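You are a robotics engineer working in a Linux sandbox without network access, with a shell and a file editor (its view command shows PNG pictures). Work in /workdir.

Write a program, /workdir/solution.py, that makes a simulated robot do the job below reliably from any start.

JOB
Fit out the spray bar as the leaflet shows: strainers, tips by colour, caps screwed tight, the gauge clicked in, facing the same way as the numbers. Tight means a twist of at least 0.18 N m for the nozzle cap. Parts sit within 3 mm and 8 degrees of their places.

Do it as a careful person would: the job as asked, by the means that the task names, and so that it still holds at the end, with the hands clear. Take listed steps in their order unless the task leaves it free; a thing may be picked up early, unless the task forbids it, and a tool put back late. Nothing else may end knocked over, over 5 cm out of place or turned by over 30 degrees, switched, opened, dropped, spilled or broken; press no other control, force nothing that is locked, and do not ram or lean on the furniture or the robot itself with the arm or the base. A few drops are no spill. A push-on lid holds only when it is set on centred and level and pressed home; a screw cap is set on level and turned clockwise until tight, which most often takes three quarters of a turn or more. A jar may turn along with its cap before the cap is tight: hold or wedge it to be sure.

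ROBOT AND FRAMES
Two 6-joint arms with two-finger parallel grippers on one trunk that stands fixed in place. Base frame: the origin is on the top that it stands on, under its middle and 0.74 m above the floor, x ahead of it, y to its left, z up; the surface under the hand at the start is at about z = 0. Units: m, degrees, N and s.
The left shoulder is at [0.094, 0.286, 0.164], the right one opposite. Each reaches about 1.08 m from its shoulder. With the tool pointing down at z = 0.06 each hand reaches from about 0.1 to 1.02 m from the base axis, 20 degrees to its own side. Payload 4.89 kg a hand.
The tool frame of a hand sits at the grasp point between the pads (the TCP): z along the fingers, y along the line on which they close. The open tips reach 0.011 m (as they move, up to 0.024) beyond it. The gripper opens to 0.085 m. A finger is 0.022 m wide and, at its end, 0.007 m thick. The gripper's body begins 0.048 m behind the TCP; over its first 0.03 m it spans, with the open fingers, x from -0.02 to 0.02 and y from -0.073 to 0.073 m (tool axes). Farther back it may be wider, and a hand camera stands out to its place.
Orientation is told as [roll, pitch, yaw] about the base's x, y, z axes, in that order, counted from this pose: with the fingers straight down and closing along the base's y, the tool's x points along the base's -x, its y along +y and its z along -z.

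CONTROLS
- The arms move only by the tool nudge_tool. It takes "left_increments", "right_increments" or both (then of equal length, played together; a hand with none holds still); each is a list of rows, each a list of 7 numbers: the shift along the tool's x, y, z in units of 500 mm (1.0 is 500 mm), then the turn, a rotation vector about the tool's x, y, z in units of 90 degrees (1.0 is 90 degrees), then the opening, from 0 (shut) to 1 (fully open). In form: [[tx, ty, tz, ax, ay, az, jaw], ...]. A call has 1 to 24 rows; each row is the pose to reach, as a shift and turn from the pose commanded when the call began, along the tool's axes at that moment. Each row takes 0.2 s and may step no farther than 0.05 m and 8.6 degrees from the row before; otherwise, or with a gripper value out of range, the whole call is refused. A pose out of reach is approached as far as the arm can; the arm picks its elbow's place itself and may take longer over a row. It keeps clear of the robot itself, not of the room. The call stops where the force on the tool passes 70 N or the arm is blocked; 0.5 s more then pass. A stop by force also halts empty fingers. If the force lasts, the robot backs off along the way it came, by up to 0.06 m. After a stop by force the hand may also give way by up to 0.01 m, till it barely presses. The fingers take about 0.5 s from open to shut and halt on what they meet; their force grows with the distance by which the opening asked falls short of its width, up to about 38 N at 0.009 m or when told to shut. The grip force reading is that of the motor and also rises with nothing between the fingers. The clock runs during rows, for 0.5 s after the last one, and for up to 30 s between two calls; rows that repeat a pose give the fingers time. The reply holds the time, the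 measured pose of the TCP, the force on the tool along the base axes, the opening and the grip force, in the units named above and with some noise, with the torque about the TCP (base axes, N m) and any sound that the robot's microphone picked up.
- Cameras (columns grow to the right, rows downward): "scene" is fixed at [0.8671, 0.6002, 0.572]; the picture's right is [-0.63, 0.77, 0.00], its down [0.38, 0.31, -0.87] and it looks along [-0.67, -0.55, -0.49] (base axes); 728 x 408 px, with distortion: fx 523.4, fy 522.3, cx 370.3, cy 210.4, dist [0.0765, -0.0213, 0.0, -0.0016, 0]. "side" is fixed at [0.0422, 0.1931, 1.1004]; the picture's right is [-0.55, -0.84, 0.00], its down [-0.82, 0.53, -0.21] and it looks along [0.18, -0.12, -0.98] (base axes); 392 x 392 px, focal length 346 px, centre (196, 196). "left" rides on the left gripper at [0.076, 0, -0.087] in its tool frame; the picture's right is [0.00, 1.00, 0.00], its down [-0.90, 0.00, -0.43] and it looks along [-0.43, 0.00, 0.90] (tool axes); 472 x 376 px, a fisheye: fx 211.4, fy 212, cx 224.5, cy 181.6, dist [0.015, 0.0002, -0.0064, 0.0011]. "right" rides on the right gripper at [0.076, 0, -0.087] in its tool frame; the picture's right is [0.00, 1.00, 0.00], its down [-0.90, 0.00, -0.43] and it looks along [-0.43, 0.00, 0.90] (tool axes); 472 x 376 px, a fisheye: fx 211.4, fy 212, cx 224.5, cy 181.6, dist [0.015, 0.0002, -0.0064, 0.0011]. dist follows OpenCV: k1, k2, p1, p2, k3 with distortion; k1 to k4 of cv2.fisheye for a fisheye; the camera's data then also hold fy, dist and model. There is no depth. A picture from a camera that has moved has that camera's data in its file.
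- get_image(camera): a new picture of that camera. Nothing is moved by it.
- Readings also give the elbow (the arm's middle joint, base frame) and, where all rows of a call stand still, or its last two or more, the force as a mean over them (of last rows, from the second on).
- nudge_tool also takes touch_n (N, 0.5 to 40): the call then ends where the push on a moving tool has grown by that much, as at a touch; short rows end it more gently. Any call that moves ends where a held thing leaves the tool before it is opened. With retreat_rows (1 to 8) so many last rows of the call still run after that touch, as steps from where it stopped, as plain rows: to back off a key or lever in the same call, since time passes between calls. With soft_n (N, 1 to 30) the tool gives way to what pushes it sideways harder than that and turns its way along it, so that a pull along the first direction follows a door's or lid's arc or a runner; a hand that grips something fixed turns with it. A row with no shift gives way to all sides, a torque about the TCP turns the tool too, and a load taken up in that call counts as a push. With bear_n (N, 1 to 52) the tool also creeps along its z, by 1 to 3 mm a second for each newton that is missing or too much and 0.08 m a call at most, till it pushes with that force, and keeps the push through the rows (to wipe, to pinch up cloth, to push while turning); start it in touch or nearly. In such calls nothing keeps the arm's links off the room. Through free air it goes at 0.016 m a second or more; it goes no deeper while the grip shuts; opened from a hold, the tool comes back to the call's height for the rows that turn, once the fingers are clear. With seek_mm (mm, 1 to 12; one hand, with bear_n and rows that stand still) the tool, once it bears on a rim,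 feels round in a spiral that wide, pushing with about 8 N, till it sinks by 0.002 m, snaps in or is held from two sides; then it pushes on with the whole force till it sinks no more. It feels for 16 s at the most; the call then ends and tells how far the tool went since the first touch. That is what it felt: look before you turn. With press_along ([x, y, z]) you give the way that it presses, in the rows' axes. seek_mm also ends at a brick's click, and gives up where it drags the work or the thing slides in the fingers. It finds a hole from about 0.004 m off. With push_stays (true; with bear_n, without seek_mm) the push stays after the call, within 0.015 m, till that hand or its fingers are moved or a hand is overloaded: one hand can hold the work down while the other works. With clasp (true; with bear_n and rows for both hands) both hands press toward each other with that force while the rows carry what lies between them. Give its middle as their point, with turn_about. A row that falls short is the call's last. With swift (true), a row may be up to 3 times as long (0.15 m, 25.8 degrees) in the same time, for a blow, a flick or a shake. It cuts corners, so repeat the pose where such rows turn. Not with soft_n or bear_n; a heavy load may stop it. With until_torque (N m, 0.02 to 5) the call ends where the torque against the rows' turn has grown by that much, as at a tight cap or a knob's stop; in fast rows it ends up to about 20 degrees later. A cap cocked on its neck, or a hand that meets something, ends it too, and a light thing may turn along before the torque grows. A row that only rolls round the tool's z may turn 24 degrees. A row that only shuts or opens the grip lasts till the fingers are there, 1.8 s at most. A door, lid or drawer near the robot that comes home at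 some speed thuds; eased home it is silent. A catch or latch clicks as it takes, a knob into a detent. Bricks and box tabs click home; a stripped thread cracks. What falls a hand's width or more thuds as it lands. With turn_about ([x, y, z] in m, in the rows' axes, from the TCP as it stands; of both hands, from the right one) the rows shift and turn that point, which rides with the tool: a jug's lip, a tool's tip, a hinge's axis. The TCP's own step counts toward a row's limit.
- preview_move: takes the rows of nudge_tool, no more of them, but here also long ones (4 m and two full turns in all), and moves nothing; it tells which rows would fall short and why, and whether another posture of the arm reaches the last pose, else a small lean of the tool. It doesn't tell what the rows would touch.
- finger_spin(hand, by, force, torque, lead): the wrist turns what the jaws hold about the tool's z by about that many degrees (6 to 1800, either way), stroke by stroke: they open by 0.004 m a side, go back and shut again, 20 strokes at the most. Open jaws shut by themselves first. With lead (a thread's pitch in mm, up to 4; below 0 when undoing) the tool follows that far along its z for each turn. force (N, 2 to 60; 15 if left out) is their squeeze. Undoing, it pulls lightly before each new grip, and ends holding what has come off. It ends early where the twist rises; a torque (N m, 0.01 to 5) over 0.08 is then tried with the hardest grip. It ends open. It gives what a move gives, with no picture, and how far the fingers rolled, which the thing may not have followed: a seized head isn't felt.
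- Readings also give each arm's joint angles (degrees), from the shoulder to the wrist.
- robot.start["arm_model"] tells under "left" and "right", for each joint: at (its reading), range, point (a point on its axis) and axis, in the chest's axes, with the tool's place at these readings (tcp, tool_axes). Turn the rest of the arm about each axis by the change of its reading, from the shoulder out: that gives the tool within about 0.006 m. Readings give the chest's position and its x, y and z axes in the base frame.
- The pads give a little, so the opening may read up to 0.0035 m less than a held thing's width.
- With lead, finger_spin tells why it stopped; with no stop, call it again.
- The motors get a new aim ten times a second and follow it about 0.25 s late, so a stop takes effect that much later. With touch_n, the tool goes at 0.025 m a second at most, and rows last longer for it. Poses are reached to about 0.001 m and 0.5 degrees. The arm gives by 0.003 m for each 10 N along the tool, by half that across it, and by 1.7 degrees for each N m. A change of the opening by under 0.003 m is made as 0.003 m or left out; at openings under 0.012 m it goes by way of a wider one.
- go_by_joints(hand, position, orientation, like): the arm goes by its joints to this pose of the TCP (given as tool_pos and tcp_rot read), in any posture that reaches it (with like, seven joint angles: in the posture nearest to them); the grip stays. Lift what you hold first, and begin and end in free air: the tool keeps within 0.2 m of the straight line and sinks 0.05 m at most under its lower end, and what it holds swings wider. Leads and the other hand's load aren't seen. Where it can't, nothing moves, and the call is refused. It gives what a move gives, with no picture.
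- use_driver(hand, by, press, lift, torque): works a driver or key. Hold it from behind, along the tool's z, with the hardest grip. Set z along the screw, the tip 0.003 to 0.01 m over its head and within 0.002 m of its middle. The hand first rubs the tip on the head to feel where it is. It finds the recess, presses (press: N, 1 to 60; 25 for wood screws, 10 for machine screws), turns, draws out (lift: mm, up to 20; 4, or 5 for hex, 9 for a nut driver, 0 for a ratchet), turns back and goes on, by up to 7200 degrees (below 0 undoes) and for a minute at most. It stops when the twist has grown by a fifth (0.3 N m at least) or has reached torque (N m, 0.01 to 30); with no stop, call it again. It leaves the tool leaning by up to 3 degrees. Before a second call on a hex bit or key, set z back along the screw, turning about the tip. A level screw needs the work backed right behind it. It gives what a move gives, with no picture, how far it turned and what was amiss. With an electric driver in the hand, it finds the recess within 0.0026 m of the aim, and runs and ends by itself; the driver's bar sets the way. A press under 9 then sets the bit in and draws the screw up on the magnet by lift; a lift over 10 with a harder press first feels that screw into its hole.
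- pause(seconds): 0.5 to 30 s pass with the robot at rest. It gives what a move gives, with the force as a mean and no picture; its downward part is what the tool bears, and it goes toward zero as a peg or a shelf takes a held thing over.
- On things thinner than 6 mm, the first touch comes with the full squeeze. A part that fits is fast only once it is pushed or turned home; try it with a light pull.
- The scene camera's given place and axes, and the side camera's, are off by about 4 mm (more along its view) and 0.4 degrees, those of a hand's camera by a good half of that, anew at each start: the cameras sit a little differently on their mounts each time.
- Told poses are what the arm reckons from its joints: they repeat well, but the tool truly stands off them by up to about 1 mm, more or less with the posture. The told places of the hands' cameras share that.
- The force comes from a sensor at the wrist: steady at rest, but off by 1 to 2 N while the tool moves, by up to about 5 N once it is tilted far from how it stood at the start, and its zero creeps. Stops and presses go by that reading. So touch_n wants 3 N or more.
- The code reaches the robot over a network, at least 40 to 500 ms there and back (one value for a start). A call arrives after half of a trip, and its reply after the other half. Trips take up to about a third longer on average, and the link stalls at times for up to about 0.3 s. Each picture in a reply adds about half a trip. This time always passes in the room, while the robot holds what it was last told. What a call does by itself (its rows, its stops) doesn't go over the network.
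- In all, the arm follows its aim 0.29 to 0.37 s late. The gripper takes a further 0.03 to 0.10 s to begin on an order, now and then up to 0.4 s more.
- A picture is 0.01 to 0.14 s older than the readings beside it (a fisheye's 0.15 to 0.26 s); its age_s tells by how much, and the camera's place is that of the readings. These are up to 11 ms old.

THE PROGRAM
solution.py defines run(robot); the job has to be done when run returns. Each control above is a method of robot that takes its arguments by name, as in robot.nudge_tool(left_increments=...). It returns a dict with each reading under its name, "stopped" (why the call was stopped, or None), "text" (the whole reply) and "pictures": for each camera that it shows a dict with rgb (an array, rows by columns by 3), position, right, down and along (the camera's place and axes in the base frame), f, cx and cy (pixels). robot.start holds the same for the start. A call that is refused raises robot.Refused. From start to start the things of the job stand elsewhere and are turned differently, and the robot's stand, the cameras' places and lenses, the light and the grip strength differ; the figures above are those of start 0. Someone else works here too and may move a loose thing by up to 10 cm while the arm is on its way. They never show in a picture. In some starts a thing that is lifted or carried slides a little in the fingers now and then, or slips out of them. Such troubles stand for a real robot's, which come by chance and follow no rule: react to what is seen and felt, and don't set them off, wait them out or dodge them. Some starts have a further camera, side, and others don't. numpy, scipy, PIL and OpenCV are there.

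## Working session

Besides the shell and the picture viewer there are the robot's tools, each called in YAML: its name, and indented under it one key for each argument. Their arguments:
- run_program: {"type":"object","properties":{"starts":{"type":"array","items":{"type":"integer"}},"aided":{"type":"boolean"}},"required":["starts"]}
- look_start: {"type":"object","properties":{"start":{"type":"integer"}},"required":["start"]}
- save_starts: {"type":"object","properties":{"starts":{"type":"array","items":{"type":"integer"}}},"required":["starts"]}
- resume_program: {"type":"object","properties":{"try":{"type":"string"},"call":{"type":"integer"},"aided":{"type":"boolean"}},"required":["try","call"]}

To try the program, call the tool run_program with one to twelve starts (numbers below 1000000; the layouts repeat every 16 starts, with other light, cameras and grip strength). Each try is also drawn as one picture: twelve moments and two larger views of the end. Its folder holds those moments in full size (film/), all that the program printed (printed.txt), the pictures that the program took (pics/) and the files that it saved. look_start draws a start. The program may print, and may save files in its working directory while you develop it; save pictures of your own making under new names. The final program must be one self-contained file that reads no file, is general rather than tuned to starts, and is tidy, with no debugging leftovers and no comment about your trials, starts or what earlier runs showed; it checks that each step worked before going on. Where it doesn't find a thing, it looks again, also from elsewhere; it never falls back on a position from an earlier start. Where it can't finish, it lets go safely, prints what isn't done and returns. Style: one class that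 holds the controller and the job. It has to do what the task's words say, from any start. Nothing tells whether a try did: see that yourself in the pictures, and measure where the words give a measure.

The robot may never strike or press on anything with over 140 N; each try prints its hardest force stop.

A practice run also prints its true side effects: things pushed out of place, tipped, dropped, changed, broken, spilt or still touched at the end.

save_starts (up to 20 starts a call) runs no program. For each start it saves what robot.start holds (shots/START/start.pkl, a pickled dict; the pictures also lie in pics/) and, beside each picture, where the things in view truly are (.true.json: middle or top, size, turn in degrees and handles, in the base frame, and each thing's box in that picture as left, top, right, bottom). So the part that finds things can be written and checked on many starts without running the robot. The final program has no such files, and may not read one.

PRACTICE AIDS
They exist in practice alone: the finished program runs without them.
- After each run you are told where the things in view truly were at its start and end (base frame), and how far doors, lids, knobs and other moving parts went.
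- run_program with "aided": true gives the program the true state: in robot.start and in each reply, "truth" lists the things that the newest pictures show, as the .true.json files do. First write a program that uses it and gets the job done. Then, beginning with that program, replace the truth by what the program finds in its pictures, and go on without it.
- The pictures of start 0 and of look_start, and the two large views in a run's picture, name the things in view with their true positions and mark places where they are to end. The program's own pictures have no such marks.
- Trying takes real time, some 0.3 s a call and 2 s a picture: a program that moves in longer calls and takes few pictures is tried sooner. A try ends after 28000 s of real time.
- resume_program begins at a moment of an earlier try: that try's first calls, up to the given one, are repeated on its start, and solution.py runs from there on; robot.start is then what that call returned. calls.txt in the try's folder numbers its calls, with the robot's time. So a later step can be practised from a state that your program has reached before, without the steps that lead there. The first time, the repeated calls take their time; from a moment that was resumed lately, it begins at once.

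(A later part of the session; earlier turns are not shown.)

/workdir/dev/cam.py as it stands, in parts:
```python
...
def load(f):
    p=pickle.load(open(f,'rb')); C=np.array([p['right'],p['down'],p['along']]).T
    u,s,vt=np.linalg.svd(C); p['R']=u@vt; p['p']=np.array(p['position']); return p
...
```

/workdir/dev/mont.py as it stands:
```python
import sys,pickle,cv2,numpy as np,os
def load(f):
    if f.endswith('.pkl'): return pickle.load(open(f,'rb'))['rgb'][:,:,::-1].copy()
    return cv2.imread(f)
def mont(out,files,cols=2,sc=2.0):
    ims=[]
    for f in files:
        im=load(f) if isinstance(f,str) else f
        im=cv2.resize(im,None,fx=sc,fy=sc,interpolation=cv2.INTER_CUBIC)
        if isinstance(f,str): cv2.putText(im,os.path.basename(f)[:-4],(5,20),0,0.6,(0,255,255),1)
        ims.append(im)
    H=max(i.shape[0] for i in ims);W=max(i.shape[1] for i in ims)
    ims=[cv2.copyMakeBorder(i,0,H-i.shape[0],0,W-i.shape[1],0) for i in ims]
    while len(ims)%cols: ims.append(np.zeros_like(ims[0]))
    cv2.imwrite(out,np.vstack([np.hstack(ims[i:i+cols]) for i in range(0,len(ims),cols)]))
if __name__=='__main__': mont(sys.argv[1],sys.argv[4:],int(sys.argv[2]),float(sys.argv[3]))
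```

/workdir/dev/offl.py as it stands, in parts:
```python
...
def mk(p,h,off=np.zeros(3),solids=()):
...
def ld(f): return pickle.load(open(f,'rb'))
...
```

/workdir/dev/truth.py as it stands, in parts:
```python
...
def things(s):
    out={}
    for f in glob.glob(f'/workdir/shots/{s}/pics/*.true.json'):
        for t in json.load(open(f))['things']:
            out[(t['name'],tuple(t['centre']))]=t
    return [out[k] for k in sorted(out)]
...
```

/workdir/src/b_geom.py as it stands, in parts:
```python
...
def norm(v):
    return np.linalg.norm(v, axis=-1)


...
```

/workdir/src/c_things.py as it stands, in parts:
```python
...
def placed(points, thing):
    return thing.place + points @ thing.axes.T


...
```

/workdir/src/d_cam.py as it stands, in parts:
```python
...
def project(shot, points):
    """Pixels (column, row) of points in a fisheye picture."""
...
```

```bash
cd /workdir && cat src/c_things.py src/d_cam.py
```

```text
# ---------------------------------------------------------------- the things of the job

def lathe(*rings):
    """Corners of a convex turned shape, from its (radius, height) pairs in millimetres."""
    return np.vstack([CIRCLE * radius + UP * height for radius, height in rings]) * MM


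def drum(radius, low, high):
    return lathe((radius, low), (radius, high))


def make_kind(name, paints, plain=(), rests=(0,), levels=(0,), holds=(), round_part=True, **more):
    """A kind of part, about its middle, with z pointing up as it sits on the bar.

    paints: the convex pieces that show in each colour layer; plain: its other pieces;
    rests: the tilts at which it stays put; levels: heights (mm) of what it may stand on;
    holds: (height, width, depths behind the fingertips, whether it can be mounted so) of its grips.
    """
    pieces = [piece for group in paints.values() for piece in group] + list(plain)
    points = np.vstack(pieces)
    return Record(name=name, paints=paints, paint=list(paints)[-1], plain=plain, points=points, reach=norm(points).max(),
                  solids=[solid(piece) for piece in pieces], rests=rests, levels=np.array(levels) * MM,
                  holds=holds, round=round_part, **more)


# seat: height of the middle over the neck when mounted; entry: the same when it first can touch;
# home: the height from which it finds its way alone; lean: the most that the tool may lean to it.
STRAINER = make_kind(
    "strainer", {"blue": [drum(10.5, 8.8, 12), drum(6.7, -1, 9)]}, [drum(6.7, -12, -1)],
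    rests=(0, 80, 180), levels=(0, 5), holds=[(10.4, 21, (5, 3.5), True), (-5, 13.4, (4,), False)],
    seat=-0.0087, entry=0.012, home=0.004, lean=50)
TIPS = {colour: make_kind(
    colour + " tip", {colour: [lathe((3.6, -12), (4.2, -11), (4.2, -6)), drum(10.5, -6, -3),
                               lathe((6.5, -3), (6.1, 8), (4.2, 12))]},
    rests=(0, 41, 108, 180), levels=(0, 6), holds=[(4, 13, (4, 2), True), (-4.5, 21, (3,), False)],
    seat=0.0093, entry=0.0153, home=0.012, lean=40) for colour in set(TIP_COLOURS)}
CAP = make_kind(
    "cap", {"dark": [lathe((16.4, -9.5), (16.4, 6), (15, 9.5))]},
    rests=(0, 90, 180), levels=(0, 8), holds=[(0, 33, (4, 1.5), True)],
    seat=0.0045, entry=0.031, home=0.0065, lean=50)
CASE = drum(20, -11, 11)[:, [2, 0, 1]] + UP * 0.015
GAUGE = make_kind(
    "gauge", {"brass": [lathe((3, -35), (4, -33.5), (4, -21)), drum(7.3, -21, -3)], "steel": [CASE]}, [CASE],
    rests=(0, 90), holds=[(15, 40, (7, 4), True)], round_part=False,
    seat=0.0205, entry=0.035, home=0.032, lean=70)
SOCKET = make_kind("socket", {"brass": [drum(11, -17, 0)]})

# In the bar's frame, whose x is the side of the numbers and whose y runs from the socket to the inlet.
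BAR_BOXES = [box((-18, -22, 0), (18, 330, 58)) * MM] + [
    box((-wide, middle - 13, 0), (wide, middle + 13, high)) * MM
    for middle in (32, 224) for wide, high in ((44, 14), (26, 36))]
# In the leaflet's frame, whose x points from its lower edge to its back.
LEAFLET = np.array([(x, y, z) for y in (-0.21, 0.21) for x, z in ((0, 0), (0.193, 0.265), (0.193, 0))])
# The robot's own camera post.
POST = np.vstack([[(-0.06, 0, 0.03, 0.05)], beads((-0.04, 0, 0.11), (-0.15, 0, 0.11), 4, 0.04),
                  beads((-0.045, 0, 0.15), (-0.19, 0, 0.8), 24, 0.022)])


def placed(points, thing):
    return thing.place + points @ thing.axes.T


def stand_height(kind, axes):
    """Height of a part's middle over the surface that it rests on."""
    return -(kind.points @ axes[2]).min()


def rest_axes(kind, tilt, heading):
    """Axes of a part at rest; a lying gauge has its dial, which is its x, down."""
    return turn(UP, heading) @ turn(Y, tilt)


# ---------------------------------------------------------------- pictures

def project(shot, points):
    """Pixels (column, row) of points in a fisheye picture."""
    local = (points - shot.eye) @ shot.axes
    radius = norm(local[..., :2]) + 1e-12
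    theta = np.arctan2(radius, local[..., 2])
    bent = theta * np.polyval(shot.lens.bend, np.minimum(theta, 1.3) ** 2)
    return local[..., :2] * (bent / radius)[..., None] * shot.lens.focal + shot.lens.centre


def make_lens(picture):
    """A fisheye's figures, with the line of sight of each pixel in the camera's axes."""
    rows, columns = picture["rgb"].shape[:2]
    lens = Record(focal=np.array([picture["f"], picture["fy"]]), centre=np.array([picture["cx"], picture["cy"]]),
                  bend=[*picture["dist"][::-1], 1.0])
    flat = (np.moveaxis(np.mgrid[:rows, :columns][::-1], 0, -1) - lens.centre) / lens.focal
    bent = theta = norm(flat) + 1e-12
    for _ in range(5):
        theta = bent / np.polyval(lens.bend, np.minimum(theta, 1.3) ** 2)
    lens.sight = np.dstack([flat * (np.sin(theta) / bent)[..., None], np.cos(theta)])
    lens.outside = bent > 1.09
    return lens


def solid_distance(shot, planes):
    """For each pixel, the distance to a convex body; infinite where its line of sight misses."""
    rate = shot.sight @ planes[:, :3].T.astype(np.float32)
    cut = -(planes[:, :3] @ shot.eye + planes[:, 3]).astype(np.float32) / np.where(rate == 0, 1e-9, rate)
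    enter, leave = np.where(rate < 0, cut, 0).max(-1), np.where(rate >= 0, cut, np.inf).min(-1)
    return np.where(enter < leave, enter, np.inf)


def sphere_distance(shot, spheres):
    """For each pixel, about the distance to the nearest of these spheres; infinite where it sees none."""
    canvas = np.full(shot.sight.shape[:2], np.inf, np.float32)
    offsets = spheres[:, :3] - shot.eye
    for k in np.argsort(-norm(offsets)):
        far, radius = norm(offsets[k]), spheres[k, 3]
        if radius < 0.95 * far and angle(offsets[k], shot.axes[:, 2]) < 65 + np.degrees(np.arcsin(radius / far)):
            rim = CIRCLE * np.tan(np.arcsin(radius / far)) + UP
            corners = project(shot, shot.eye + rim @ frame(offsets[k]).T)
            cv2.fillPoly(canvas, [corners.round().astype(np.int32)], float(far))
    return canvas


def ramp(value, none, full):
    return np.clip((value - none) / (full - none), 0, 1)


def sharpen(value, none, full):
    """0 where the value is under none and 1 where it is over full, with each edge half way up its step."""
    disc = cv2.getStructuringElement(cv2.MORPH_ELLIPSE, (5, 5))
    high, low = cv2.dilate(value, disc), np.minimum(cv2.erode(value, disc), none)
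    return ramp(high, none, full) * ramp((value - low) / (np.maximum(high, full) - low), 0.15, 0.85)


def split_layers(rgb, table_colour):
    """How surely (0 to 1) each pixel shows each paint or the bare table, and the log of its brightness."""
    r, g, b = np.moveaxis(cv2.GaussianBlur(rgb.astype(np.float32), (0, 0), 0.5) / table_colour, 2, 0)

    def lead(strong, weak):
        return (strong - weak) / (strong + weak + 0.08)

    light, cool = (r + g + b) / 3, lead(b, r)
    warm, grey = np.maximum(lead(np.minimum(r, g), b), 0), ramp(np.abs(cool - 0.06), 0.26, 0.16)
    return {"blue": sharpen(np.maximum(np.minimum(cool, 2.5 * lead(b, g)), 0.08), 0.2, 0.32),
            "red": sharpen(np.maximum(lead(r, g) - warm, 0), 0.07, 0.16),
            "green": sharpen(np.maximum(np.minimum(lead(g, r), 2.5 * lead(g, b)), 0), 0.07, 0.14),
            "yellow": sharpen(warm, 0.12, 0.24), "brass": sharpen(warm, 0.07, 0.15),
            "dark": sharpen(0.6 - light + 2 * np.clip(cool, 0, 0.11), 0.15, 0.28) * grey,
            "steel": sharpen(np.maximum(cool, 0), 0.03, 0.06) * grey,
            "bare": ramp(np.abs(cool), 0.06, 0.02), "log": np.log(light + 0.06)}


def sample(shot, layer, points):
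    """Values of a layer at points in space; NaN outside the picture."""
    pixels = project(shot, points)
    return map_coordinates(layer, [pixels[..., 1], pixels[..., 0]], order=1, cval=np.nan)


def visible(shot, layer, hidden):
    """One of the picture's layers, with NaN where it is hidden."""
    return np.where(hidden, np.nan, shot.layers[layer])


def contrast(shot, layer, high, low, gain):
    """Mean evidence, from -1 to 1, that the layer is higher at the points high than at the points low."""
    step = gain * np.nan_to_num(sample(shot, layer, high) - sample(shot, layer, low))
    return np.mean(step / (1 + np.abs(step)), -1)


def climb(score, start, steps):
    """The parameters near start with the highest score, and that score; steps are their scales."""
    steps = np.asarray(steps, float)
    simplex = np.vstack([np.zeros(len(steps)), np.eye(len(steps))])
    best = minimize(lambda u: -score(start + u * steps), simplex[0], method="Nelder-Mead",
                    options={"initial_simplex": simplex, "xatol": 0.02, "fatol": 1e-5})
    return start + best.x * steps, -best.fun


def outline_distance(shot, pieces, pixels):
    """Distance in pixels to the outline of some convex pieces; negative inside."""
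    nearest = np.inf
    for piece in pieces:
        corners = project(shot, piece)
        side = corners[-len(CIRCLE):].mean(0) - corners[:len(CIRCLE)].mean(0)
        a, b = unit(side + 1e-9)
        normals = CIRCLE[:, :2] @ [[a, b], [-b, a]]
        nearest = np.minimum(nearest, (pixels @ normals.T - (corners @ normals.T).max(0)).max(1))
    return nearest


def gather(shots, kind, place, loose, margin=0.006, most=2000):
    """The pixels round a part in each picture, with what they show of its paints.

    A part that is held or mounted isn't hidden by the bar, and only its first paint can be trusted.
    """
    patches, paints = [], list(kind.paints)[:None if loose else 1]
    for shot in shots:
        far = norm(place - shot.eye)
        shown = ~shot.hand & (shot.sight @ unit(place - shot.eye).astype(np.float32) > np.cos((kind.reach + margin) / far))
        if loose:
            shown &= np.isinf(shot.depth) if kind.paint in ("dark", "steel") else shot.depth > far
        rows, columns = np.argwhere(shown)[::1 + shown.sum() // most].T
        if len(rows):
            patches.append(Record(shot=shot, pixels=np.stack([columns, rows], 1).astype(float),
                                  values={paint: shot.layers[paint][rows, columns] for paint in paints}))
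    return patches


def render(patches, part, swell=0.0):
    """What the patches would show of a part, and what they do show.

    Plain pieces may show the paint or not. Of the gauge's case only the top surely looks like steel.
    """
    model, seen = [], []
    for patch in patches:
        def cover(pieces):
            return 0.5 - 0.5 * np.tanh(outline_distance(patch.shot, pieces, patch.pixels) - swell)

        plain = cover([placed(piece, part) for piece in part.kind.plain]) if part.kind.plain else 0.0
        for paint, values in patch.values.items():
            pieces = [placed(piece, part) for piece in part.kind.paints[paint]]
            if paint == "steel":
                must, may = cover([pieces[0][pieces[0][:, 2] > pieces[0][:, 2].max() - 0.008]]), plain
            elif part.kind is GAUGE:
                may = cover(pieces)
                must = may * (1 - plain)
            else:
                must = cover(pieces)
                may = np.maximum(must, plain)
            model.append(np.clip(values, must, may))
            seen.append(values)
    return np.concatenate(model), np.concatenate(seen)


def fit_pose(patches, guess, shifts, turns=(), pivot=np.zeros(3)):
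    """The pose near guess that explains the patches best, with its match (0 to 1) and its misfit.

    shifts and turns are the ways in which the part may differ from the guess, each as long as its
    standard deviation; the turns are about the pivot, a point of the part.
    """
    if sum(len(patch.pixels) for patch in patches) < 30:
        return Record(kind=guess.kind, place=guess.place, axes=guess.axes, match=0.0, misfit=np.inf)
    shifts, turns = np.reshape(shifts, (-1, 3)), np.reshape(turns, (-1, 3))

    def pose(u):
        axes = turn_by(u[1 + len(shifts):] @ turns) @ guess.axes
        place = guess.place + u[1:1 + len(shifts)] @ shifts + (guess.axes - axes) @ pivot
        return Record(kind=guess.kind, place=place, axes=axes)

    def errors(u):
        return np.concatenate([np.subtract(*render(patches, pose(u), SWELL * u[0])), u])

    best = least_squares(errors, np.zeros(1 + len(shifts) + len(turns)), method="lm", xtol=1e-3, ftol=1e-3, max_nfev=150)
    part = pose(best.x)
    model, seen = render(patches, part, SWELL * best.x[0])
    part.match, part.misfit = 2 * model @ seen / (model @ model + seen @ seen + 8), 2 * best.cost
    return part


def rest_guesses(kind, centre):
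    """Poses at rest whose painted pieces have their middle over this point."""
    middle = np.vstack(kind.paints[kind.paint]).mean(0)
    for tilt in kind.rests:
        upright = tilt % 180 == 0
        for heading in range(0, (1 if kind.round else 180) if upright else 360, 30):
            axes = rest_axes(kind, tilt, heading)
            yield Record(kind=kind, place=centre - axes @ middle, axes=axes, tilt=tilt)


def free_turns(kind, axes, tilt=3.0):
    """The turns of a part at rest: freely about the vertical, where that shows, and a little aslant."""
    return [X * tilt, Y * tilt] + ([] if kind.round and abs(axes[2, 2]) > 0.98 else [UP * 30])
```

```bash
cd /workdir && cat src/e_find.py dev/offl.py dev/base.py dev/load.py
```

```text
# ---------------------------------------------------------------- finding things

def level_grid(low, high, cell, height):
    xs, ys = np.arange(low[0], high[0], cell), np.arange(low[1], high[1], cell)
    return np.stack(np.meshgrid(xs, ys, [height], indexing="ij"), -1)[:, :, 0]


def read_grid(grid, values, points):
    """Values of a map at the cells under these points."""
    cells = (points[..., :2] - grid[0, 0, :2]) / (grid[1, 0, 0] - grid[0, 0, 0])
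    return map_coordinates(values, [cells[..., 0], cells[..., 1]], order=1, mode="nearest")


def top_views(shots, layer, grid, loose=True):
    """A layer of each picture as it falls on a level grid; NaN where that isn't seen."""
    return np.array([sample(shot, visible(shot, layer, shot.hand | (loose & np.isfinite(shot.depth))), grid)
                     for shot in shots])


def find_spots(shots, paint, radius, height, count, low=TABLE_LOW, high=TABLE_HIGH):
    """The points at this height that look most like the middle of a lone patch of a paint."""
    cell = 0.003
    grid = level_grid(low, high, cell, height)
    total, weight = 0.0, 0.0
    for view in top_views(shots, paint, grid):
        known = np.isfinite(view).astype(float)
        (core, cover), (wide, _) = [
            (blurred[..., 0] / (blurred[..., 1] + 1e-6), blurred[..., 1])
            for blurred in (cv2.GaussianBlur(np.dstack([np.nan_to_num(view), known]), (0, 0), scale * radius / cell)
                            for scale in (0.5, 1.4))]
        total, weight = total + cover * (core - 1.2 * wide), weight + cover
    score = total / (weight + 0.5)
    peaks = (score == maximum_filter(score, 7)) & (score > 0.03)
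    return grid[peaks][np.argsort(-score[peaks])[:count]]


def locate(shots, kind, spot):
    """The resting pose of a part near a spot."""
    patches = gather(shots, kind, spot, True, margin=0.018 if kind is GAUGE else 0.008, most=700)
    guesses = list(rest_guesses(kind, spot))
    if patches:
        guesses.sort(key=lambda guess: norm(np.subtract(*render(patches, guess))))
    fits = []
    for tilt in kind.rests:
        for guess in [guess for guess in guesses if guess.tilt == tilt][:2]:
            part = fit_pose(patches, guess, np.eye(3) * 0.01, free_turns(kind, guess.axes, 1.0))
            foot = part.place[2] - stand_height(kind, part.axes)
            part.misfit += min(foot / 0.0015, 0) ** 2 + np.clip(foot / 0.004, 0, 3.5) ** 2
            fits.append(part)
    part = min(fits, key=lambda fit: fit.misfit)
    patches = gather(shots, kind, part.place, True, margin=0.004)
    part = fit_pose(patches, part, np.eye(3) * 0.003, free_turns(kind, part.axes, 2.0))
    part.raw = part.place.copy()
    foot = min(part.place[2] - stand_height(kind, part.axes) - kind.levels, key=abs)
    if abs(foot) < 0.003:
        part.place = part.place - UP * foot
        raw = part.raw
        part = fit_pose(patches, part, np.diag([0.003, 0.003, 0.0003]), free_turns(kind, part.axes, 0.5))
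        part.raw = raw
    return part


def find_leaflet(shots):
    """The leaflet, by the patch of table that it covers."""
    grid = level_grid(TABLE_LOW, TABLE_HIGH, 0.004, 0.0)
    bare = np.nan_to_num(np.fmax.reduce(top_views(shots, "bare", grid)), nan=0.5)
    edge = [((0, y, 0), X) for y in np.linspace(-0.2, 0.2, 21)]
    edge += [((x, -0.21 * side, 0), Y * side) for x in np.linspace(0.012, 0.08, 6) for side in (1, -1)]
    points, inward = np.array(edge).swapaxes(0, 1)

    def score(poses):
        poses = np.reshape(poses, (-1, 3))
        axes, places = turn(UP, poses[:, 2]).swapaxes(1, 2), (poses * [1, 1, 0])[:, None]
        return sum(sign * read_grid(grid, bare, places + (points + inward * depth) @ axes).mean(1)
                   for sign, depth in ((1, -0.006), (-0.5, 0.006), (-0.5, 0.06)))

    poses = np.array(list(product(np.arange(0.3, 0.66, 0.008), np.arange(-0.36, 0.36, 0.02), range(-45, 46, 3))))
    (x, y, yaw), match = climb(lambda pose: score(pose)[0], poses[score(poses).argmax()], (0.004, 0.01, 2))
    return Record(place=np.array([x, y, 0]), axes=turn(UP, yaw), match=match)


def find_bar(shots):
    """The bar, by its brass socket and the steel top with four necks that runs from it."""
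    top, beside = [np.array([(x * side, y, 0.057) for y in np.linspace(0.02, 0.29, 28) for side in (1, -1)])
                   for x in (0.013, 0.024)]
    rims, holes = [np.vstack([CIRCLE * radius + (0, y, NECK_TOP) for y in NECK_PLACES]) for radius in (0.0091, 0.005)]
    bars = []
    for spot in find_spots(shots, "brass", 0.011, NECK_TOP - 0.006, 4):
        guess = Record(kind=SOCKET, place=spot * [1, 1, 0] + UP * NECK_TOP, axes=np.eye(3))
        socket = fit_pose(gather(shots, SOCKET, guess.place, True), guess, np.diag([0.005, 0.005, 0.001]))
        place, yaws = socket.place * [1, 1, 0], np.arange(0, 360, 0.25)
        turns = turn(UP, yaws).swapaxes(1, 2)
        steel, necks = [np.mean([contrast(shot, visible(shot, layer, shot.hand), place + high @ turns, place + low @ turns, 3)
                                 for shot in shots], 0) for layer, high, low in (("steel", top, beside), ("log", rims, holes))]
        best = (steel + 2 * necks).argmax()
        bars.append(Record(place=place, axes=turns[best].T, match=steel[best] * socket.match))
    return max(bars, key=lambda bar: bar.match, default=Record(match=0.0))


def find_rim(shots, guess):
    """The middle of an empty neck's bright rim near guess, and how clearly it shows."""
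    logs = [(shot, visible(shot, "log", shot.hand)) for shot in shots]

    def score(places):
        places = places[..., None, :]
        return np.mean([contrast(shot, log, places + CIRCLE * 0.0091, places + CIRCLE * beside, 4)
                        for shot, log in logs for beside in (0.0068, 0.0068, 0.0111)], 0)

    places = guess + level_grid((-0.007, -0.007), (0.0071, 0.0071), 0.0007, 0.0).reshape(-1, 3)
    return climb(lambda place: score(place) - 0.01 * ((place[2] - guess[2]) / MM) ** 2,
                 places[score(places).argmax()], [0.0005] * 3)


def camera_offset(shot, tool, opening):
    """How far the camera stands off its given place, in the tool frame, going by the pads' outline."""
    tip, half = fingertip(opening) - 0.0011, opening / 2
    runs = [((0.0105, half + 0.0015, tip), (0.0105, half + 0.0055, tip), (0.7, 0, 0.7), 8),
            ((0.0085, half, tip), (-0.0095, half, tip), (0.3, -0.9, 0.3), 8),
            ((-0.0115, half, tip - 0.004), (-0.0115, half, tip - 0.03), (-0.2, -1, -0.2), 8),
            ((0.0105, half + 0.007, tip - 0.002), (0.0105, half + 0.007, tip - 0.007), (0.2, 1, 0.2), 6)]
    edge = np.vstack([np.linspace(a, b, count) * [1, side, 1] for a, b, _, count in runs for side in (1, -1)])
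    out = np.vstack([[unit(way) * [1, side, 1]] * count for _, _, way, count in runs for side in (1, -1)])
    light, offset = np.exp(shot.layers["log"]), np.zeros(3)
    for reach in (0.004, 0.002, 0.001):
        offset, match = climb(lambda shift: contrast(shot, light, placed(edge - shift + out * reach, tool),
                                                     placed(edge - shift - out * reach, tool), 1.5), offset, [reach / 2] * 3)
    return offset, match
exec(open('/workdir/dev/load.py').read())
st=pickle.load(open('/workdir/shots/0/start.pkl','rb'))
ARMS={h:read_arm(st['arm_model'][h],np.array(st['chest position'])) for h in HANDS}
LENS=make_lens(st['pictures']['left'])
def tool_of(last,h): return Record(place=np.array(last[h+'_tool_pos']),axes=Rotation.from_euler('xyz',last[h+'_tcp_rot'],degrees=True).as_matrix()@DOWN)
def mk(p,h,off=np.zeros(3),solids=()):
    last=p['last']; tool=tool_of(last,h); op=last[h+'_opening']
    lens=make_lens(p)
    shot=Record(lens=lens,eye=placed(CAMERA_EYE+off,tool),axes=tool.axes@CAMERA_AXES,tool=tool,opening=op,rgb=p['rgb'])
    shot.sight=(lens.sight@shot.axes.T).astype(np.float32)
    hs=hand_spheres(op).copy(); hs[:,:3]=placed(hs[:,:3],tool)
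    shot.hand=lens.outside|np.isfinite(np.min([solid_distance(shot,solid(placed(c,tool))) for c in gripper_pieces(op)],0))
    sp=[POST+[0,0,0,0.02]]
    for k in HANDS:
        t=tool_of(last,k); g=arm_spheres(ARMS[k],inverse(ARMS[k],t.place,t.axes),hand_spheres(last[k+'_opening']))
        sp+=[x[0] for x in (g[1:] if k==h else g)]
    shot.depth=np.min([sphere_distance(shot,np.vstack(sp))]+[solid_distance(shot,s) for s in solids],0)
    g=shot.eye[:2]-shot.sight[...,:2]*(shot.eye[2]/np.minimum(shot.sight[...,2:],-1e-3))
    table=((g>TABLE_LOW)&(g<TABLE_HIGH)).all(-1)&~shot.hand&np.isinf(shot.depth)
    shot.layers=split_layers(p['rgb'],np.median(p['rgb'][table],0).astype(np.float32))
    return shot
def ld(f): return pickle.load(open(f,'rb'))
def draw(shot,pts,im=None,col=(0,255,255),sc=1):
    if im is None: im=cv2.resize(shot.rgb[:,:,::-1],None,fx=sc,fy=sc,interpolation=cv2.INTER_CUBIC)
    for u,v in project(shot,np.reshape(pts,(-1,3))): cv2.circle(im,(int(((u+.5)*sc-.5)*16),int(((v+.5)*sc-.5)*16)),10,col,-1,cv2.LINE_AA,4)
    return im

def scene_solids(lf,bar):
    return [solid(placed(LEAFLET*[1.1,1.05,1.05]-X*0.008,lf))]+[solid(placed(b,bar)) for b in BAR_BOXES]+[solid(placed(drum(12,50,76)+Y*y,bar)) for y in NECK_PLACES+(0,)]
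def panel(shot,kind,part,half=None,n=200):
    c=project(shot,part.place); r=int((kind.reach+0.008)/norm(part.place-shot.eye)*212*1.15)+2
    x0,y0=int(c[0])-r,int(c[1])-r; sc=n/(2*r)
    M=np.array([[sc,0,-(x0-.5)*sc-.5],[0,sc,-(y0-.5)*sc-.5]])
    im=cv2.warpAffine(shot.rgb[:,:,::-1].copy(),M,(n,n),flags=cv2.INTER_CUBIC)
    al=np.zeros(shot.rgb.shape,np.uint8)
    for i,pn in enumerate(kind.paints): al[...,1+i]=shot.layers[pn]*255
    al[...,0]=shot.hand*160+np.isfinite(shot.depth)*90
    al=cv2.warpAffine(al,M,(n,n),flags=cv2.INTER_LINEAR)
    for pn,pieces in kind.paints.items():
        for pc in pieces:
            uv=project(shot,placed(pc,part))@M[:,:2].T+M[:,2]; h=cv2.convexHull((uv*16).astype(np.int32))
            cv2.polylines(al,[h],True,(255,255,255),1,cv2.LINE_AA,4)
    return np.hstack([im,al])
OFF0={'left':np.array([-2.1,2.5,3.0])*MM,'right':np.array([-0.9,-1.2,3.9])*MM}
import numpy as np, cv2, pickle, time
from scipy.spatial.transform import Rotation as Rot
R0=np.diag([-1.,1.,-1.])
def rot(rpy): return Rot.from_euler('xyz',rpy,degrees=True).as_matrix()@R0
def rpy(R): return Rot.from_matrix(R@R0).as_euler('xyz',degrees=True)
class B:
    def __init__(s,robot):
        s.r=robot; s.last=robot.start; s.jaw={h:min(1,robot.start[h+'_opening']/0.085) for h in('left','right')}; s.n=0
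    def pose(s,h): return np.array(s.last[h+'_tool_pos']),rot(s.last[h+'_tcp_rot'])
    def call(s,name,**k):
        r=getattr(s.r,name)(**k)
        if 'left_tool_pos' in r: s.last=r
        return r
    def move(s,h,p=None,R=None,jaw=None,step=0.045,astep=8.0,hold=0,**k):
        if jaw is not None: s.jaw[h]=jaw
        while True:
            p0,Ra=s.pose(h)
            pp=p0 if p is None else np.array(p,float); RR=Ra if R is None else R
            d=Ra.T@(pp-p0); w=Rot.from_matrix(Ra.T@RR).as_rotvec(degrees=True)
            n=int(max(1,np.ceil(np.linalg.norm(d)/step),np.ceil(np.linalg.norm(w)/astep)))
            m=min(n,24-hold)
            rows=[list(d*(i+1)/n/0.5)+list(w*(i+1)/n/90)+[s.jaw[h]] for i in range(m)]
            if m==n: rows+= [rows[-1]]*hold
            r=s.call('nudge_tool',**{h+'_increments':[[float(x) for x in q] for q in rows]},**k)
            if m==n or r['stopped']: return r
    def shot(s,cam,name=None):
        r=s.call('get_image',camera=cam); p=r['pictures'][cam]
        if name: pickle.dump(dict(p,last={k:v for k,v in s.last.items() if k!='pictures'}),open(name+'.pkl','wb'))
        return p
import sys,pickle,glob,time,json
sys.path.insert(0,'/workdir/dev')
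exec(''.join(open(f).read() for f in sorted(glob.glob('/workdir/src/?_*.py')) if 'c_cam' not in f))
from mont import mont
```

```bash
cd /workdir && cat dev/exp_head.py dev/exp1.py dev/exp3.py dev/t1.py dev/t2.py dev/t3.py dev/lay.py dev/truth.py; ls runs; ls runs/006_start0 | head -40; python3 dev/lay.py 2>&1 | head -40
```

```text
import sys
def tipz(w): return np.sqrt(0.0572**2-(w/2-0.005)**2)-0.0325
def run(robot):
    b=B(robot); L='left'; R='right'
    def rep(h,t,r=None):
        r=r or b.last
        print(t,r['clock'],r[h+'_tool_pos'],r[h+'_tcp_rot'],'F',r[h+'_wrist_force'],'T',r[h+'_wrist_torque'],'op',r[h+'_opening'],'gf',r[h+'_grasp_force'],r['stopped'])
        for l in r['text'].split('\n'):
            if not l.startswith(('left_','right_','chest','clock','stopped','left joints','right joints')): print('     >',l)
    def tr(name,r):
        for t in r.get('truth',[]) if isinstance(r.get('truth'),list) else r['truth']['things']:
            if name in t['name'] and (t['centre'][2]>0.02 or 'gauge' in name): print('   ',t['name'],t['centre'],t['tilt'],t['yaw'])
    def look(h,name,what=None):
        r=b.call('get_image',camera=h); p=r['pictures'][h]
        pickle.dump(dict(p,last={k:v for k,v in b.last.items() if k!='pictures'},truth=r.get('truth')),open(name+'.pkl','wb'))
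        if what: tr(what,r)
    Rd=rot([0,0,0]); N=np.array([0.300,0.085,0.074])
import sys
def tipz(w): return np.sqrt(0.0572**2-(w/2-0.005)**2)-0.0325
def run(robot):
    b=B(robot); L='left'; R='right'
    def rep(h,t,r=None):
        r=r or b.last
        print(t,r[h+'_tool_pos'],r[h+'_tcp_rot'],'F',r[h+'_wrist_force'],'T',r[h+'_wrist_torque'],'op',r[h+'_opening'],'gf',r[h+'_grasp_force'],r['stopped'])
    def tr(name,r):
        for t in r.get('truth',[]) if isinstance(r.get('truth'),list) else r['truth']['things']:
            if name in t['name']: print('   ',t['name'],t['centre'],t['tilt'],t['yaw'])
    def look(h,name,what=None):
        r=b.call('get_image',camera=h); p=r['pictures'][h]
        pickle.dump(dict(p,last={k:v for k,v in b.last.items() if k!='pictures'},truth=r.get('truth')),open(name+'.pkl','wb'))
        if what: tr(what,r)
    Rd=rot([0,0,0])
    b.move(R,[0.47,-0.1,0.42]); b.move(R,[0.42,-0.45,0.35])
    N=np.array([0.300,0.085,0.074])
    # strainer
    S=np.array([0.396,0.356,0.024]); g=tipz(0.021)-0.006
    b.move(L,S+[0,0,0.07],Rd,jaw=0.5,hold=2); b.move(L,S+[0,0,g],hold=2); rep(L,'at')
    b.move(L,jaw=0.0); rep(L,'grip'); print(b.last['text'])
    b.move(L,S+[0,0,0.12],hold=2); rep(L,'lift'); look(L,'s_held','strainer')
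    b.move(L,N+[0,0,0.024+g+0.02],hold=3); look(L,'s_hover20','strainer')
    b.move(L,N+[0,0,0.024+g+0.005],hold=3); look(L,'s_hover5')
    b.move(L,N+[0,0,0.003+g],touch_n=5); rep(L,'ins'); print(b.last['text']); look(L,'s_in','strainer')
    b.move(L,jaw=0.45,hold=2); b.move(L,N+[0,0,0.06],hold=3); look(L,'s_done','strainer')
    b.move(L,N+[0,0,0.12])
    # tip
    T=np.array([0.495,0.237,0.024]); g=tipz(0.013)-0.012
    b.move(L,T+[0,0,0.15],Rd,jaw=0.5);b.move(L,T+[0,0,0.07],hold=2); b.move(L,T+[0,0,g],hold=2); rep(L,'at')
    b.move(L,jaw=0.0); rep(L,'grip')
    b.move(L,T+[0,0,0.12],hold=2); rep(L,'lift'); look(L,'t_held','tip')
    b.move(L,N+[0,0,0.003+0.024+g+0.02],hold=3); look(L,'t_hover20','tip')
    b.move(L,N+[0,0,0.003+0.024+g+0.005],hold=3); look(L,'t_hover5')
    b.move(L,N+[0,0,0.003+0.018+g-0.004],touch_n=5); rep(L,'ins'); print(b.last['text']); look(L,'t_in','tip')
    b.move(L,jaw=0.45,hold=2); b.move(L,N+[0,0,0.08],hold=3); look(L,'t_done','tip')
    b.move(L,N+[0,0,0.15]); b.move(L,[0.42,0.5,0.33])
    # cap
    C=np.array([0.277,-0.344,0.027]); g=tipz(0.034)-0.013
    b.move(R,C+[0,0,0.1],Rd,jaw=0.65,hold=2); b.move(R,C+[0,0,g],hold=2); rep(R,'at')
    b.move(R,jaw=0.0); rep(R,'grip')
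    b.move(R,C+[0,0,0.15],hold=2); look(R,'c_held','cap')
    b.move(R,N+[0,0,0.021+0.019+g+0.02],hold=3); look(R,'c_hover20','cap')
    b.move(R,N+[0,0,0.021+0.019+g+0.005],hold=3); look(R,'c_hover5')
    b.move(R,N+[0,0,g],touch_n=5); rep(R,'ins'); print(b.last['text']); look(R,'c_in','cap')
    for i in range(3):
        r=b.call('finger_spin',hand=R,by=720,force=20,torque=0.3,lead=2); print(r['text']); rep(R,'spun'); look(R,'c_spun%d'%i,'cap')
    b.move(R,jaw=0.7,hold=2); b.move(R,N+[0,0,0.08],hold=3); look(R,'c_done','cap')
    import time; t0=time.time()
    UP=np.array([0,0,1.])
    def truth(h,name):
        r=b.call('get_image',camera=h); T=r['truth'] if isinstance(r['truth'],list) else r['truth']['things']
        return [t for t in T if name in t['name']]
    b.move(R,[0.47,-0.05,0.40]); b.move(L,[0.46,0.45,0.36])
    b.move(R,[0.449,-0.082,0.10],Rd,jaw=0.7,hold=3)
    for k in range(2):
        g=truth(R,'pressure')[0]; print(g)
        a=np.radians(g['yaw']+90); sd=np.array([np.cos(a),np.sin(a),0]); c=np.array(g['centre'])-sd*0.015
        z=(sd-UP)/2**.5; x=(sd+UP)/2**.5; Rg=np.array([x,np.cross(z,x),z]).T
        P=c+UP*0.004+z*0.007-z*tipz(0.04)
        b.move(R,P-z*0.03+UP*0.02,Rg,hold=3); rep(R,'pre'); look(R,'g_pre%d'%k,'pressure')
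    b.move(R,P,touch_n=6); rep(R,'at'); b.move(R,hold=2); look(R,'g_at','pressure')
    b.move(R,jaw=0.0); rep(R,'grip'); look(R,'g_grip','pressure')
    p0,R0_=b.pose(R)
    G=np.array([UP*-1,np.cross(-sd,-UP),-sd]).T   # x dial normal, z axis
    rel=G.T@R0_; relp=G.T@(p0-(c+sd*0.015))
    b.move(R,P+UP*0.15,hold=3); look(R,'g_held','pressure')
    S=np.array([0.300,-0.172,0.074]); G2=np.diag([-1.,-1,1])
    def at(h): return S+UP*(0.035+h)+G2@relp
    b.move(R,at(0.06),G2@rel,hold=3); rep(R,'hover'); look(R,'g_hover60','pressure')
    b.move(R,at(0.02),hold=3); look(R,'g_hover20','pressure')
    b.move(R,at(0.004),hold=3); look(R,'g_hover4','pressure')
    b.move(R,at(-0.04),touch_n=5); rep(R,'touch'); look(R,'g_touch','pressure')
    for i in range(14):
        p,_=b.pose(R); r=b.move(R,p-UP*0.001,hold=2); rep(R,'push')
        if r[R+'_wrist_force'][2]>35: break
    look(R,'g_in','pressure')
    b.move(R,jaw=0.65,hold=2); rep(R,'open'); p,Rr=b.pose(R); b.move(R,p-Rr[:,2]*0.05,hold=3); look(R,'g_done','pressure')
    b.move(R,[0.35,-0.172,0.25]); b.move(R,[0.33,-0.172,0.25],Rd); b.move(R,[0.29,-0.172,0.19],hold=3); look(R,'g_top','pressure')
    b.move(R,[0.24,-0.172,0.19],hold=3); look(R,'g_front','pressure')
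    print('real',time.time()-t0)
exec(open('/workdir/dev/offl.py').read())
from truth import things
ims=[]
for s in range(16):
    t0=time.time(); offs={}
    for h in HANDS:
        rs=[]
        for k in (0,1,3):
            sh=mk(ld(f'data/s{s}/{h}{k}.pkl'),h); rs.append(camera_offset(sh,sh.tool,sh.opening))
        offs[h]=rs[0][0]
        print(s,h,[(np.round(o*1e3,1).tolist(),round(m,2)) for o,m in rs])
    shots=[mk(ld(f'data/s{s}/{h}{k}.pkl'),h,offs[h]) for h in HANDS for k in (0,1)]
    t1=time.time(); lf=find_leaflet(shots); t2=time.time(); bar=find_bar(shots); t3=time.time()
    T=[t for t in things(s) if t['name']=='leaflet'][0]
    yaw=lambda a:np.degrees(np.arctan2(a[1,0],a[0,0]))
    print('   leaflet',np.round((placed(X*0.0965,lf)-T['centre'])[:2]*1e3),round(yaw(lf.axes)-90-T['yaw'],1),round(lf.match,2),'bar',bar.place.round(4),round(yaw(bar.axes),2),round(bar.match,2),'t %.1f %.1f %.1f'%(t1-t0,t2-t1,t3-t2))
    pickle.dump((offs,lf,bar),open(f'data/s{s}/scene.pk','wb'))
    if s in (2,9,13):
        for sh in (shots[0],shots[3]):
            im=draw(sh,placed(LEAFLET,lf)); 
            for y in NECK_PLACES+(0,): draw(sh,placed(np.array([0,y,NECK_TOP]),bar),im,(0,0,255))
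            im[sh.hand]=im[sh.hand]//2+np.uint8([0,60,0]); m=np.isfinite(sh.depth); im[m]=im[m]//2+np.uint8([0,0,90]); ims.append(im)
mont('v/a.png',ims,3,1.3)
exec(open('/workdir/dev/offl.py').read())
from truth import things
for s in map(int,sys.argv[1:]):
    offs,lf,bar=pickle.load(open(f'data/s{s}/scene.pk','rb'))
    shots=[mk(ld(f'data/s{s}/{h}{k}.pkl'),h,offs[h]) for h in HANDS for k in (0,1)]
    bar=find_bar(shots); t0=time.time()
    shots=[mk(ld(f'data/s{s}/{h}{k}.pkl'),h,offs[h],scene_solids(lf,bar)) for h in HANDS for k in (0,1)]
    print('==',s,bar.place.round(4),round(np.degrees(np.arctan2(bar.axes[1,0],bar.axes[0,0])),2),round(bar.match,2))
    TT=things(s)
    for kind,paint,r,n,nm in [(STRAINER,'blue',.011,6,'strainer'),(TIPS['red'],'red',.011,3,'spray'),(TIPS['yellow'],'yellow',.011,2,'spray'),(TIPS['green'],'green',.011,2,'spray'),(CAP,'dark',.017,6,'cap'),(GAUGE,'steel',.02,4,'pressure')]:
        out=[]
        for spot in find_spots(shots,paint,r,0.016,n):
            p=locate(shots,kind,spot,False)
            T=min([t for t in TT if nm in t['name']],key=lambda t:norm(np.array(t['centre'])-p.place)); e=norm(np.array(T['centre'])-p.place)*1e3
            tl=angle(p.axes[:,2],UP)
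            out.append(('%.2f e%.0f'%(p.match,e)+(' t%.0f/%d'%(tl,T['tilt']) if abs(tl-T['tilt'])>12 else '')) if e<20 else '[%.2f]'%p.match)
        print('  ',kind.name[:6],' | '.join(out))
    print('   t',round(time.time()-t0,1))
exec(open('/workdir/dev/offl.py').read())
ims=[]
for pre,h,kind,spot in [('str','left',STRAINER,(0.396,0.356,0.016)),('grn','left',TIPS['green'],(0.42,0.239,0.016)),('lie','left',TIPS['yellow'],(0.321,0.422,0.016)),('cap','right',CAP,(0.182,-0.168,0.016)),('gauge','right',GAUGE,(0.458,-0.07,0.016))]:
    fs=sorted(glob.glob(f'runs/004_start0/{pre}_*_[ad].pkl'))
    shots={f:mk(ld(f),h,OFF0[h]) for f in fs}
    prs=[(a,b) for a,b in combinations(fs,2) if 22<angle(shots[a].eye-spot,shots[b].eye-spot)<45]
    for a,b in prs[::max(1,len(prs)//5)]:
        ss=[shots[a],shots[b]]
        t0=time.time(); p=locate(ss,kind,np.array(spot)); print(pre,(p.raw*1e3).round(1),(p.place*1e3).round(1),angle(p.axes[:,2],UP).round(1),np.degrees(np.arctan2(p.axes[1,2],p.axes[0,2])).round(1),round(p.match,3),round(p.misfit,1),'t %.1f'%(time.time()-t0))
        if len(ims)<4*(1+['str','grn','lie','cap','gauge'].index(pre)): ims+=[panel(s,kind,p) for s in ss]
mont('v/a.png',ims,4,1.0)
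import sys,pickle,glob
exec(open('src/a_head.py').read()+open('src/b_geom.py').read()+open('src/c_cam.py').read())
sys.path.insert(0,'dev'); from mont import mont
ims=[]
for f in ['data/s0/left1','data/s2/left1','data/s3/right0','data/s13/right1','data/s7/left0']:
    p=pickle.load(open(f+'.pkl','rb')); rgb=p['rgb']; t=np.median(rgb[40:200,120:330].reshape(-1,3),0).astype(np.float32); L=split_layers(rgb,t)
    print(f,t,p.keys())
    ims+=[rgb[:260,:,::-1].copy()]+[cv2.applyColorMap(np.uint8(np.clip(v,0,1)*255),cv2.COLORMAP_TURBO)[:260] for v in (L['cool']/0.3+0.33,L['light']/2,L['yellow']/0.8+0.1)]
mont('v/a.png',ims,4,1.0)
import json,glob,sys,pickle
def things(s):
    out={}
    for f in glob.glob(f'/workdir/shots/{s}/pics/*.true.json'):
        for t in json.load(open(f))['things']:
            out[(t['name'],tuple(t['centre']))]=t
    return [out[k] for k in sorted(out)]
if __name__=='__main__':
  for s in sys.argv[1:]:
    d=pickle.load(open(f'/workdir/shots/{s}/start.pkl','rb'))
    print('==',s,list(d['pictures']),d['left_tool_pos'],d['right_tool_pos'],d['pictures']['scene']['position'], d['arm_model']['left']['point'][0],d['chest position'])
    for t in things(s): print('  ',t['name'],t['centre'],t['size'],t['yaw'],t['tilt'],{k:v for k,v in t.items() if k not in('name','centre','size','yaw','tilt','box','foot_top_z')} or '')
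002_start0
003_start0
004_start0
005_start9
006_start0
007_start0
008_start0
009_start0
009_start1
009_start2
009_start3
009_start4
009_start5
009_start6
009_start7
010_start10
010_start11
010_start12
010_start13
010_start14
010_start15
010_start8
010_start9
c_done.pkl
c_held.pkl
c_hover20.pkl
c_hover5.pkl
c_in.pkl
c_spun0.pkl
c_spun1.pkl
c_spun2.pkl
calls.txt
film
film.png
pics
printed.txt
s_done.pkl
s_held.pkl
s_hover20.pkl
s_hover5.pkl
s_in.pkl
solution.py
t_done.pkl
t_held.pkl
t_hover20.pkl
t_hover5.pkl
t_in.pkl
Traceback (most recent call last):
  File "/workdir/dev/lay.py", line 2, in <module>
    exec(open('src/a_head.py').read()+open('src/b_geom.py').read()+open('src/c_cam.py').read())
                                                                   ~~~~^^^^^^^^^^^^^^^^
FileNotFoundError: [Errno 2] No such file or directory: 'src/c_cam.py'
```

View /workdir/start0/pics/000_scene.png

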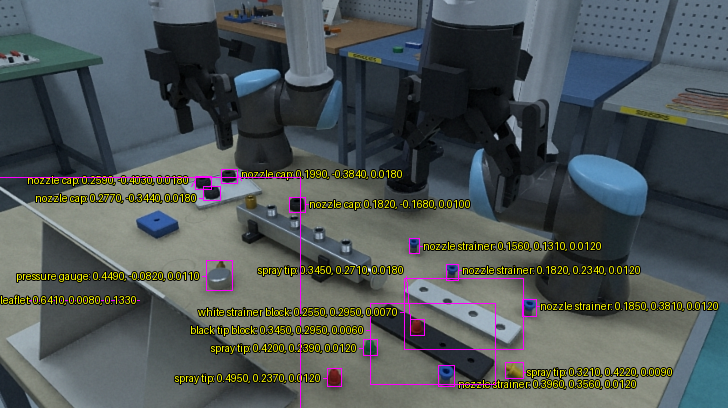

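View /workdir/start0/pics/000_left.png

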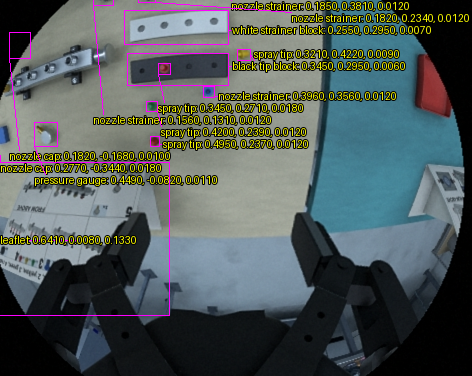

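```bash
cd /workdir && python3 - <<'E'
import sys; sys.path.insert(0,'dev')
from truth import things
for s in range(16):
    T=things(s); o=[]
    for t in T:
        n=t['name']; c=[int(round(x*1000)) for x in t['centre']]
        k={'nozzle strainer':'S','spray tip':'T','nozzle cap':'C','pressure gauge':'G'}.get(n,n.split()[0][:5]+n.split()[-1][:2])
        o.append(f"{k}({c[0]},{c[1]},{c[2]}"+(f" t{t['tilt']:.0f}" if t['tilt']>3 else '')+(f" y{t['yaw']:.0f}" if t['tilt']>3 or len(k)>1 or k=='G' else '')+")")
    print(s,' '.join(o))
E
cat > dev/t4.py <<'E'
exec(open('/workdir/dev/offl.py').read())
ims=[]
for s in range(16):
    offs,lf,bar=pickle.load(open(f'data/s{s}/scene.pk','rb'))
    best=None
    for h in HANDS:
        sh=mk(ld(f'data/s{s}/{h}2.pkl'),h,offs[h])
        u,v=np.meshgrid(np.linspace(0.22,-0.22,460),np.linspace(1.03,0.72,110))
        P=placed(np.stack([v*0.193,u,v*0.265],-1),lf)
        px=project(sh,P).astype(np.float32)
        im=cv2.remap(sh.rgb[:,:,::-1].copy(),px[...,0],px[...,1],cv2.INTER_CUBIC)
        d=norm(P[55,230]-sh.eye)
        if best is None or d<best[0]: best=(d,im)
    im=best[1]; cv2.putText(im,str(s),(2,14),0,0.5,(0,0,255),1); ims.append(im)
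mont('v/a.png',ims,3,1.0)
E
OMP_NUM_THREADS=1 python3 dev/t4.py
```

```text
0 blackbl(345,295,6 y-90) leaflle(641,8,133 y-89) C(182,-168,10) C(199,-384,18) C(259,-403,18) C(277,-344,18) S(156,131,12) S(182,234,12) S(185,381,12) S(396,356,12) G(449,-82,11 t90 y140) T(321,422,9 t108 y70) T(345,271,18) T(420,239,12) T(495,237,12) whitebl(255,295,7 y-90)
1 blackbl(345,345,6 y-90) bluebl(425,-270,11 y-90) leaflle(539,56,133 y-89) C(191,-369,10) C(216,-163,18) C(259,-372,10) C(282,-177,18) S(106,229,12) S(191,201,12) S(255,321,17) S(270,512,12) G(488,-341,11 t90 y169) T(345,273,18) T(349,537,12) T(398,276,12) T(422,351,12)
2 blackbl(295,245,6 y-90) bluebl(375,-370,11 y-90) leaflle(596,-154,133 y-91) C(171,-370,18) C(239,-348,18) C(363,-261,10) C(478,-417,10) S(97,239,17) S(123,199,17) S(150,159,17) S(200,66,8 t80 y-168) G(434,-273,11 t90 y16) T(227,328,12) T(275,95,12) T(356,266,12) T(381,150,12)
3 blackbl(439,260,6 y-91) bluebl(425,-320,11 y-90) leaflle(596,-27,133 y-86) C(50,-260,10) C(189,-461,10) C(262,-199,10) C(326,-345,18) S(113,147,12) S(181,359,12) S(272,248,17) S(276,296,17) G(433,-374,35 y92) T(356,247,12) T(357,178,12) T(439,236,18) T(475,333,11 t41 y67)
4 blackbl(339,270,6 y-87) bluebl(425,-320,11 y-90) leaflle(593,-108,133 y-89) C(233,-94,10) C(247,-206,10) C(283,-345,18) C(344,-368,18) S(175,293,8 t80 y143) S(180,187,12) S(189,394,17) S(207,349,17) G(474,-406,11 t90 y117) T(324,436,12) T(343,198,18) T(386,76,12) T(508,259,12)
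5 blackbl(345,295,6 y-90) bluebl(425,-320,11 y-90) leaflle(583,14,133 y-83) C(181,-364,18) C(201,-289,18) C(288,-265,10) C(414,-431,10) S(160,247,17) S(178,202,17) S(277,225,12) S(301,429,12) G(557,-336,11 t90 y125) T(278,175,12) T(424,225,12) T(532,358,12) T(542,271,12)
6 blackbl(345,295,6 y-90) bluebl(395,-252,11 y-70) leaflle(569,-82,133 y-90) C(129,-230,18) C(183,-382,10) C(242,-217,18) C(362,-407,10) S(32,135,12) S(154,332,12) S(211,419,12) S(255,271,17) G(335,-318,11 t90 y144) T(345,223,18) T(345,271,18) T(399,296,12) T(497,351,12)
7 blackbl(359,201,6 y-84) bluebl(425,-420,11 y-90) leaflle(582,-63,133 y-83) C(75,-263,10) C(273,-439,18) C(336,-413,18) C(362,-548,10) S(129,21,12) S(140,109,12) S(154,198,12) S(182,319,12) G(539,-324,11 t90 y-90) T(168,44,12) T(243,331,12) T(320,106,9 t108 y-91) T(417,207,9 t108 y88)
8 blackbl(345,295,6 y-90) bluebl(425,-320,11 y-90) leaflle(578,11,133 y-87) C(98,-229,10) C(305,-274,18) C(317,-460,10) C(326,-351,18) S(118,73,12) S(195,229,12) S(230,435,12) S(255,271,17) G(409,-181,11 t90 y99) T(409,84,12) T(414,332,12) T(424,256,12) T(521,311,12)
9 bluebl(375,-320,11 y-90) leaflle(522,65,133 y-79) C(10,-224,10) C(276,-289,18) C(301,-482,10) C(367,-398,10) S(54,295,12) S(64,227,12) S(223,176,12) S(350,400,12) G(327,-211,11 t90 y29) T(288,450,12) T(303,154,18) T(308,202,18) T(349,470,12)
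10 blackbl(345,295,6 y-90) leaflle(612,40,133 y-92) C(102,-195,10) C(167,-344,10) C(328,-262,10) C(334,-381,18) S(144,204,17) S(237,400,12) S(239,164,12) S(259,306,12) G(406,-193,11 t90 y42) T(294,397,12) T(392,134,12) T(410,315,12) T(440,253,12)
11 blackbl(360,267,6 y-93) bluebl(425,-370,11 y-90) leaflle(532,-6,133 y-88) C(220,-332,18) C(269,-384,18) C(332,-501,10) C(403,-268,10) S(167,153,17) S(215,111,8 t80 y100) S(252,170,12) S(405,411,12) G(548,-310,11 t90 y-39) T(371,111,12) T(410,232,9 t108 y91) T(442,333,12) T(492,267,12)
12 blackbl(456,183,6 y-98) bluebl(425,-320,11 y-90) leaflle(625,-57,133 y-93) C(148,-305,18) C(207,-240,18) C(208,-320,18) C(407,-165,10) S(199,272,12) S(209,330,12) S(255,223,17) S(357,436,12) G(434,-459,11 t90 y-15) T(333,210,12) T(358,326,12) T(383,388,12) T(453,160,18)
13 blackbl(345,295,6 y-90) bluebl(425,-320,11 y-90) leaflle(537,70,133 y-82) C(146,-156,10) C(215,-386,18) C(277,-384,18) C(413,-229,10) S(74,115,12) S(195,328,12) S(288,328,12) S(381,118,12) G(576,-239,11 t90 y-23) T(306,276,12) T(338,161,12) T(382,54,12) T(425,361,12)
14 blackbl(383,259,6 y-84) leaflle(589,55,133 y-105) C(156,-276,18) C(159,-207,18) C(229,-227,18) C(310,-440,10) S(67,168,12) S(194,349,12) S(196,221,12) S(332,404,12) G(526,-264,11 t90 y-36) T(219,67,12) T(305,288,12) T(338,348,11 t41 y87) T(380,282,18)
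15 blackbl(345,295,6 y-90) leaflle(569,44,133 y-106) C(49,-189,10) C(140,-199,10) C(326,-351,18) C(374,-93,10) S(167,308,12) S(184,259,12) S(195,79,12) S(201,405,12) G(438,-276,11 t90 y32) T(333,121,12) T(394,265,12) T(403,335,12) T(421,386,12)
```

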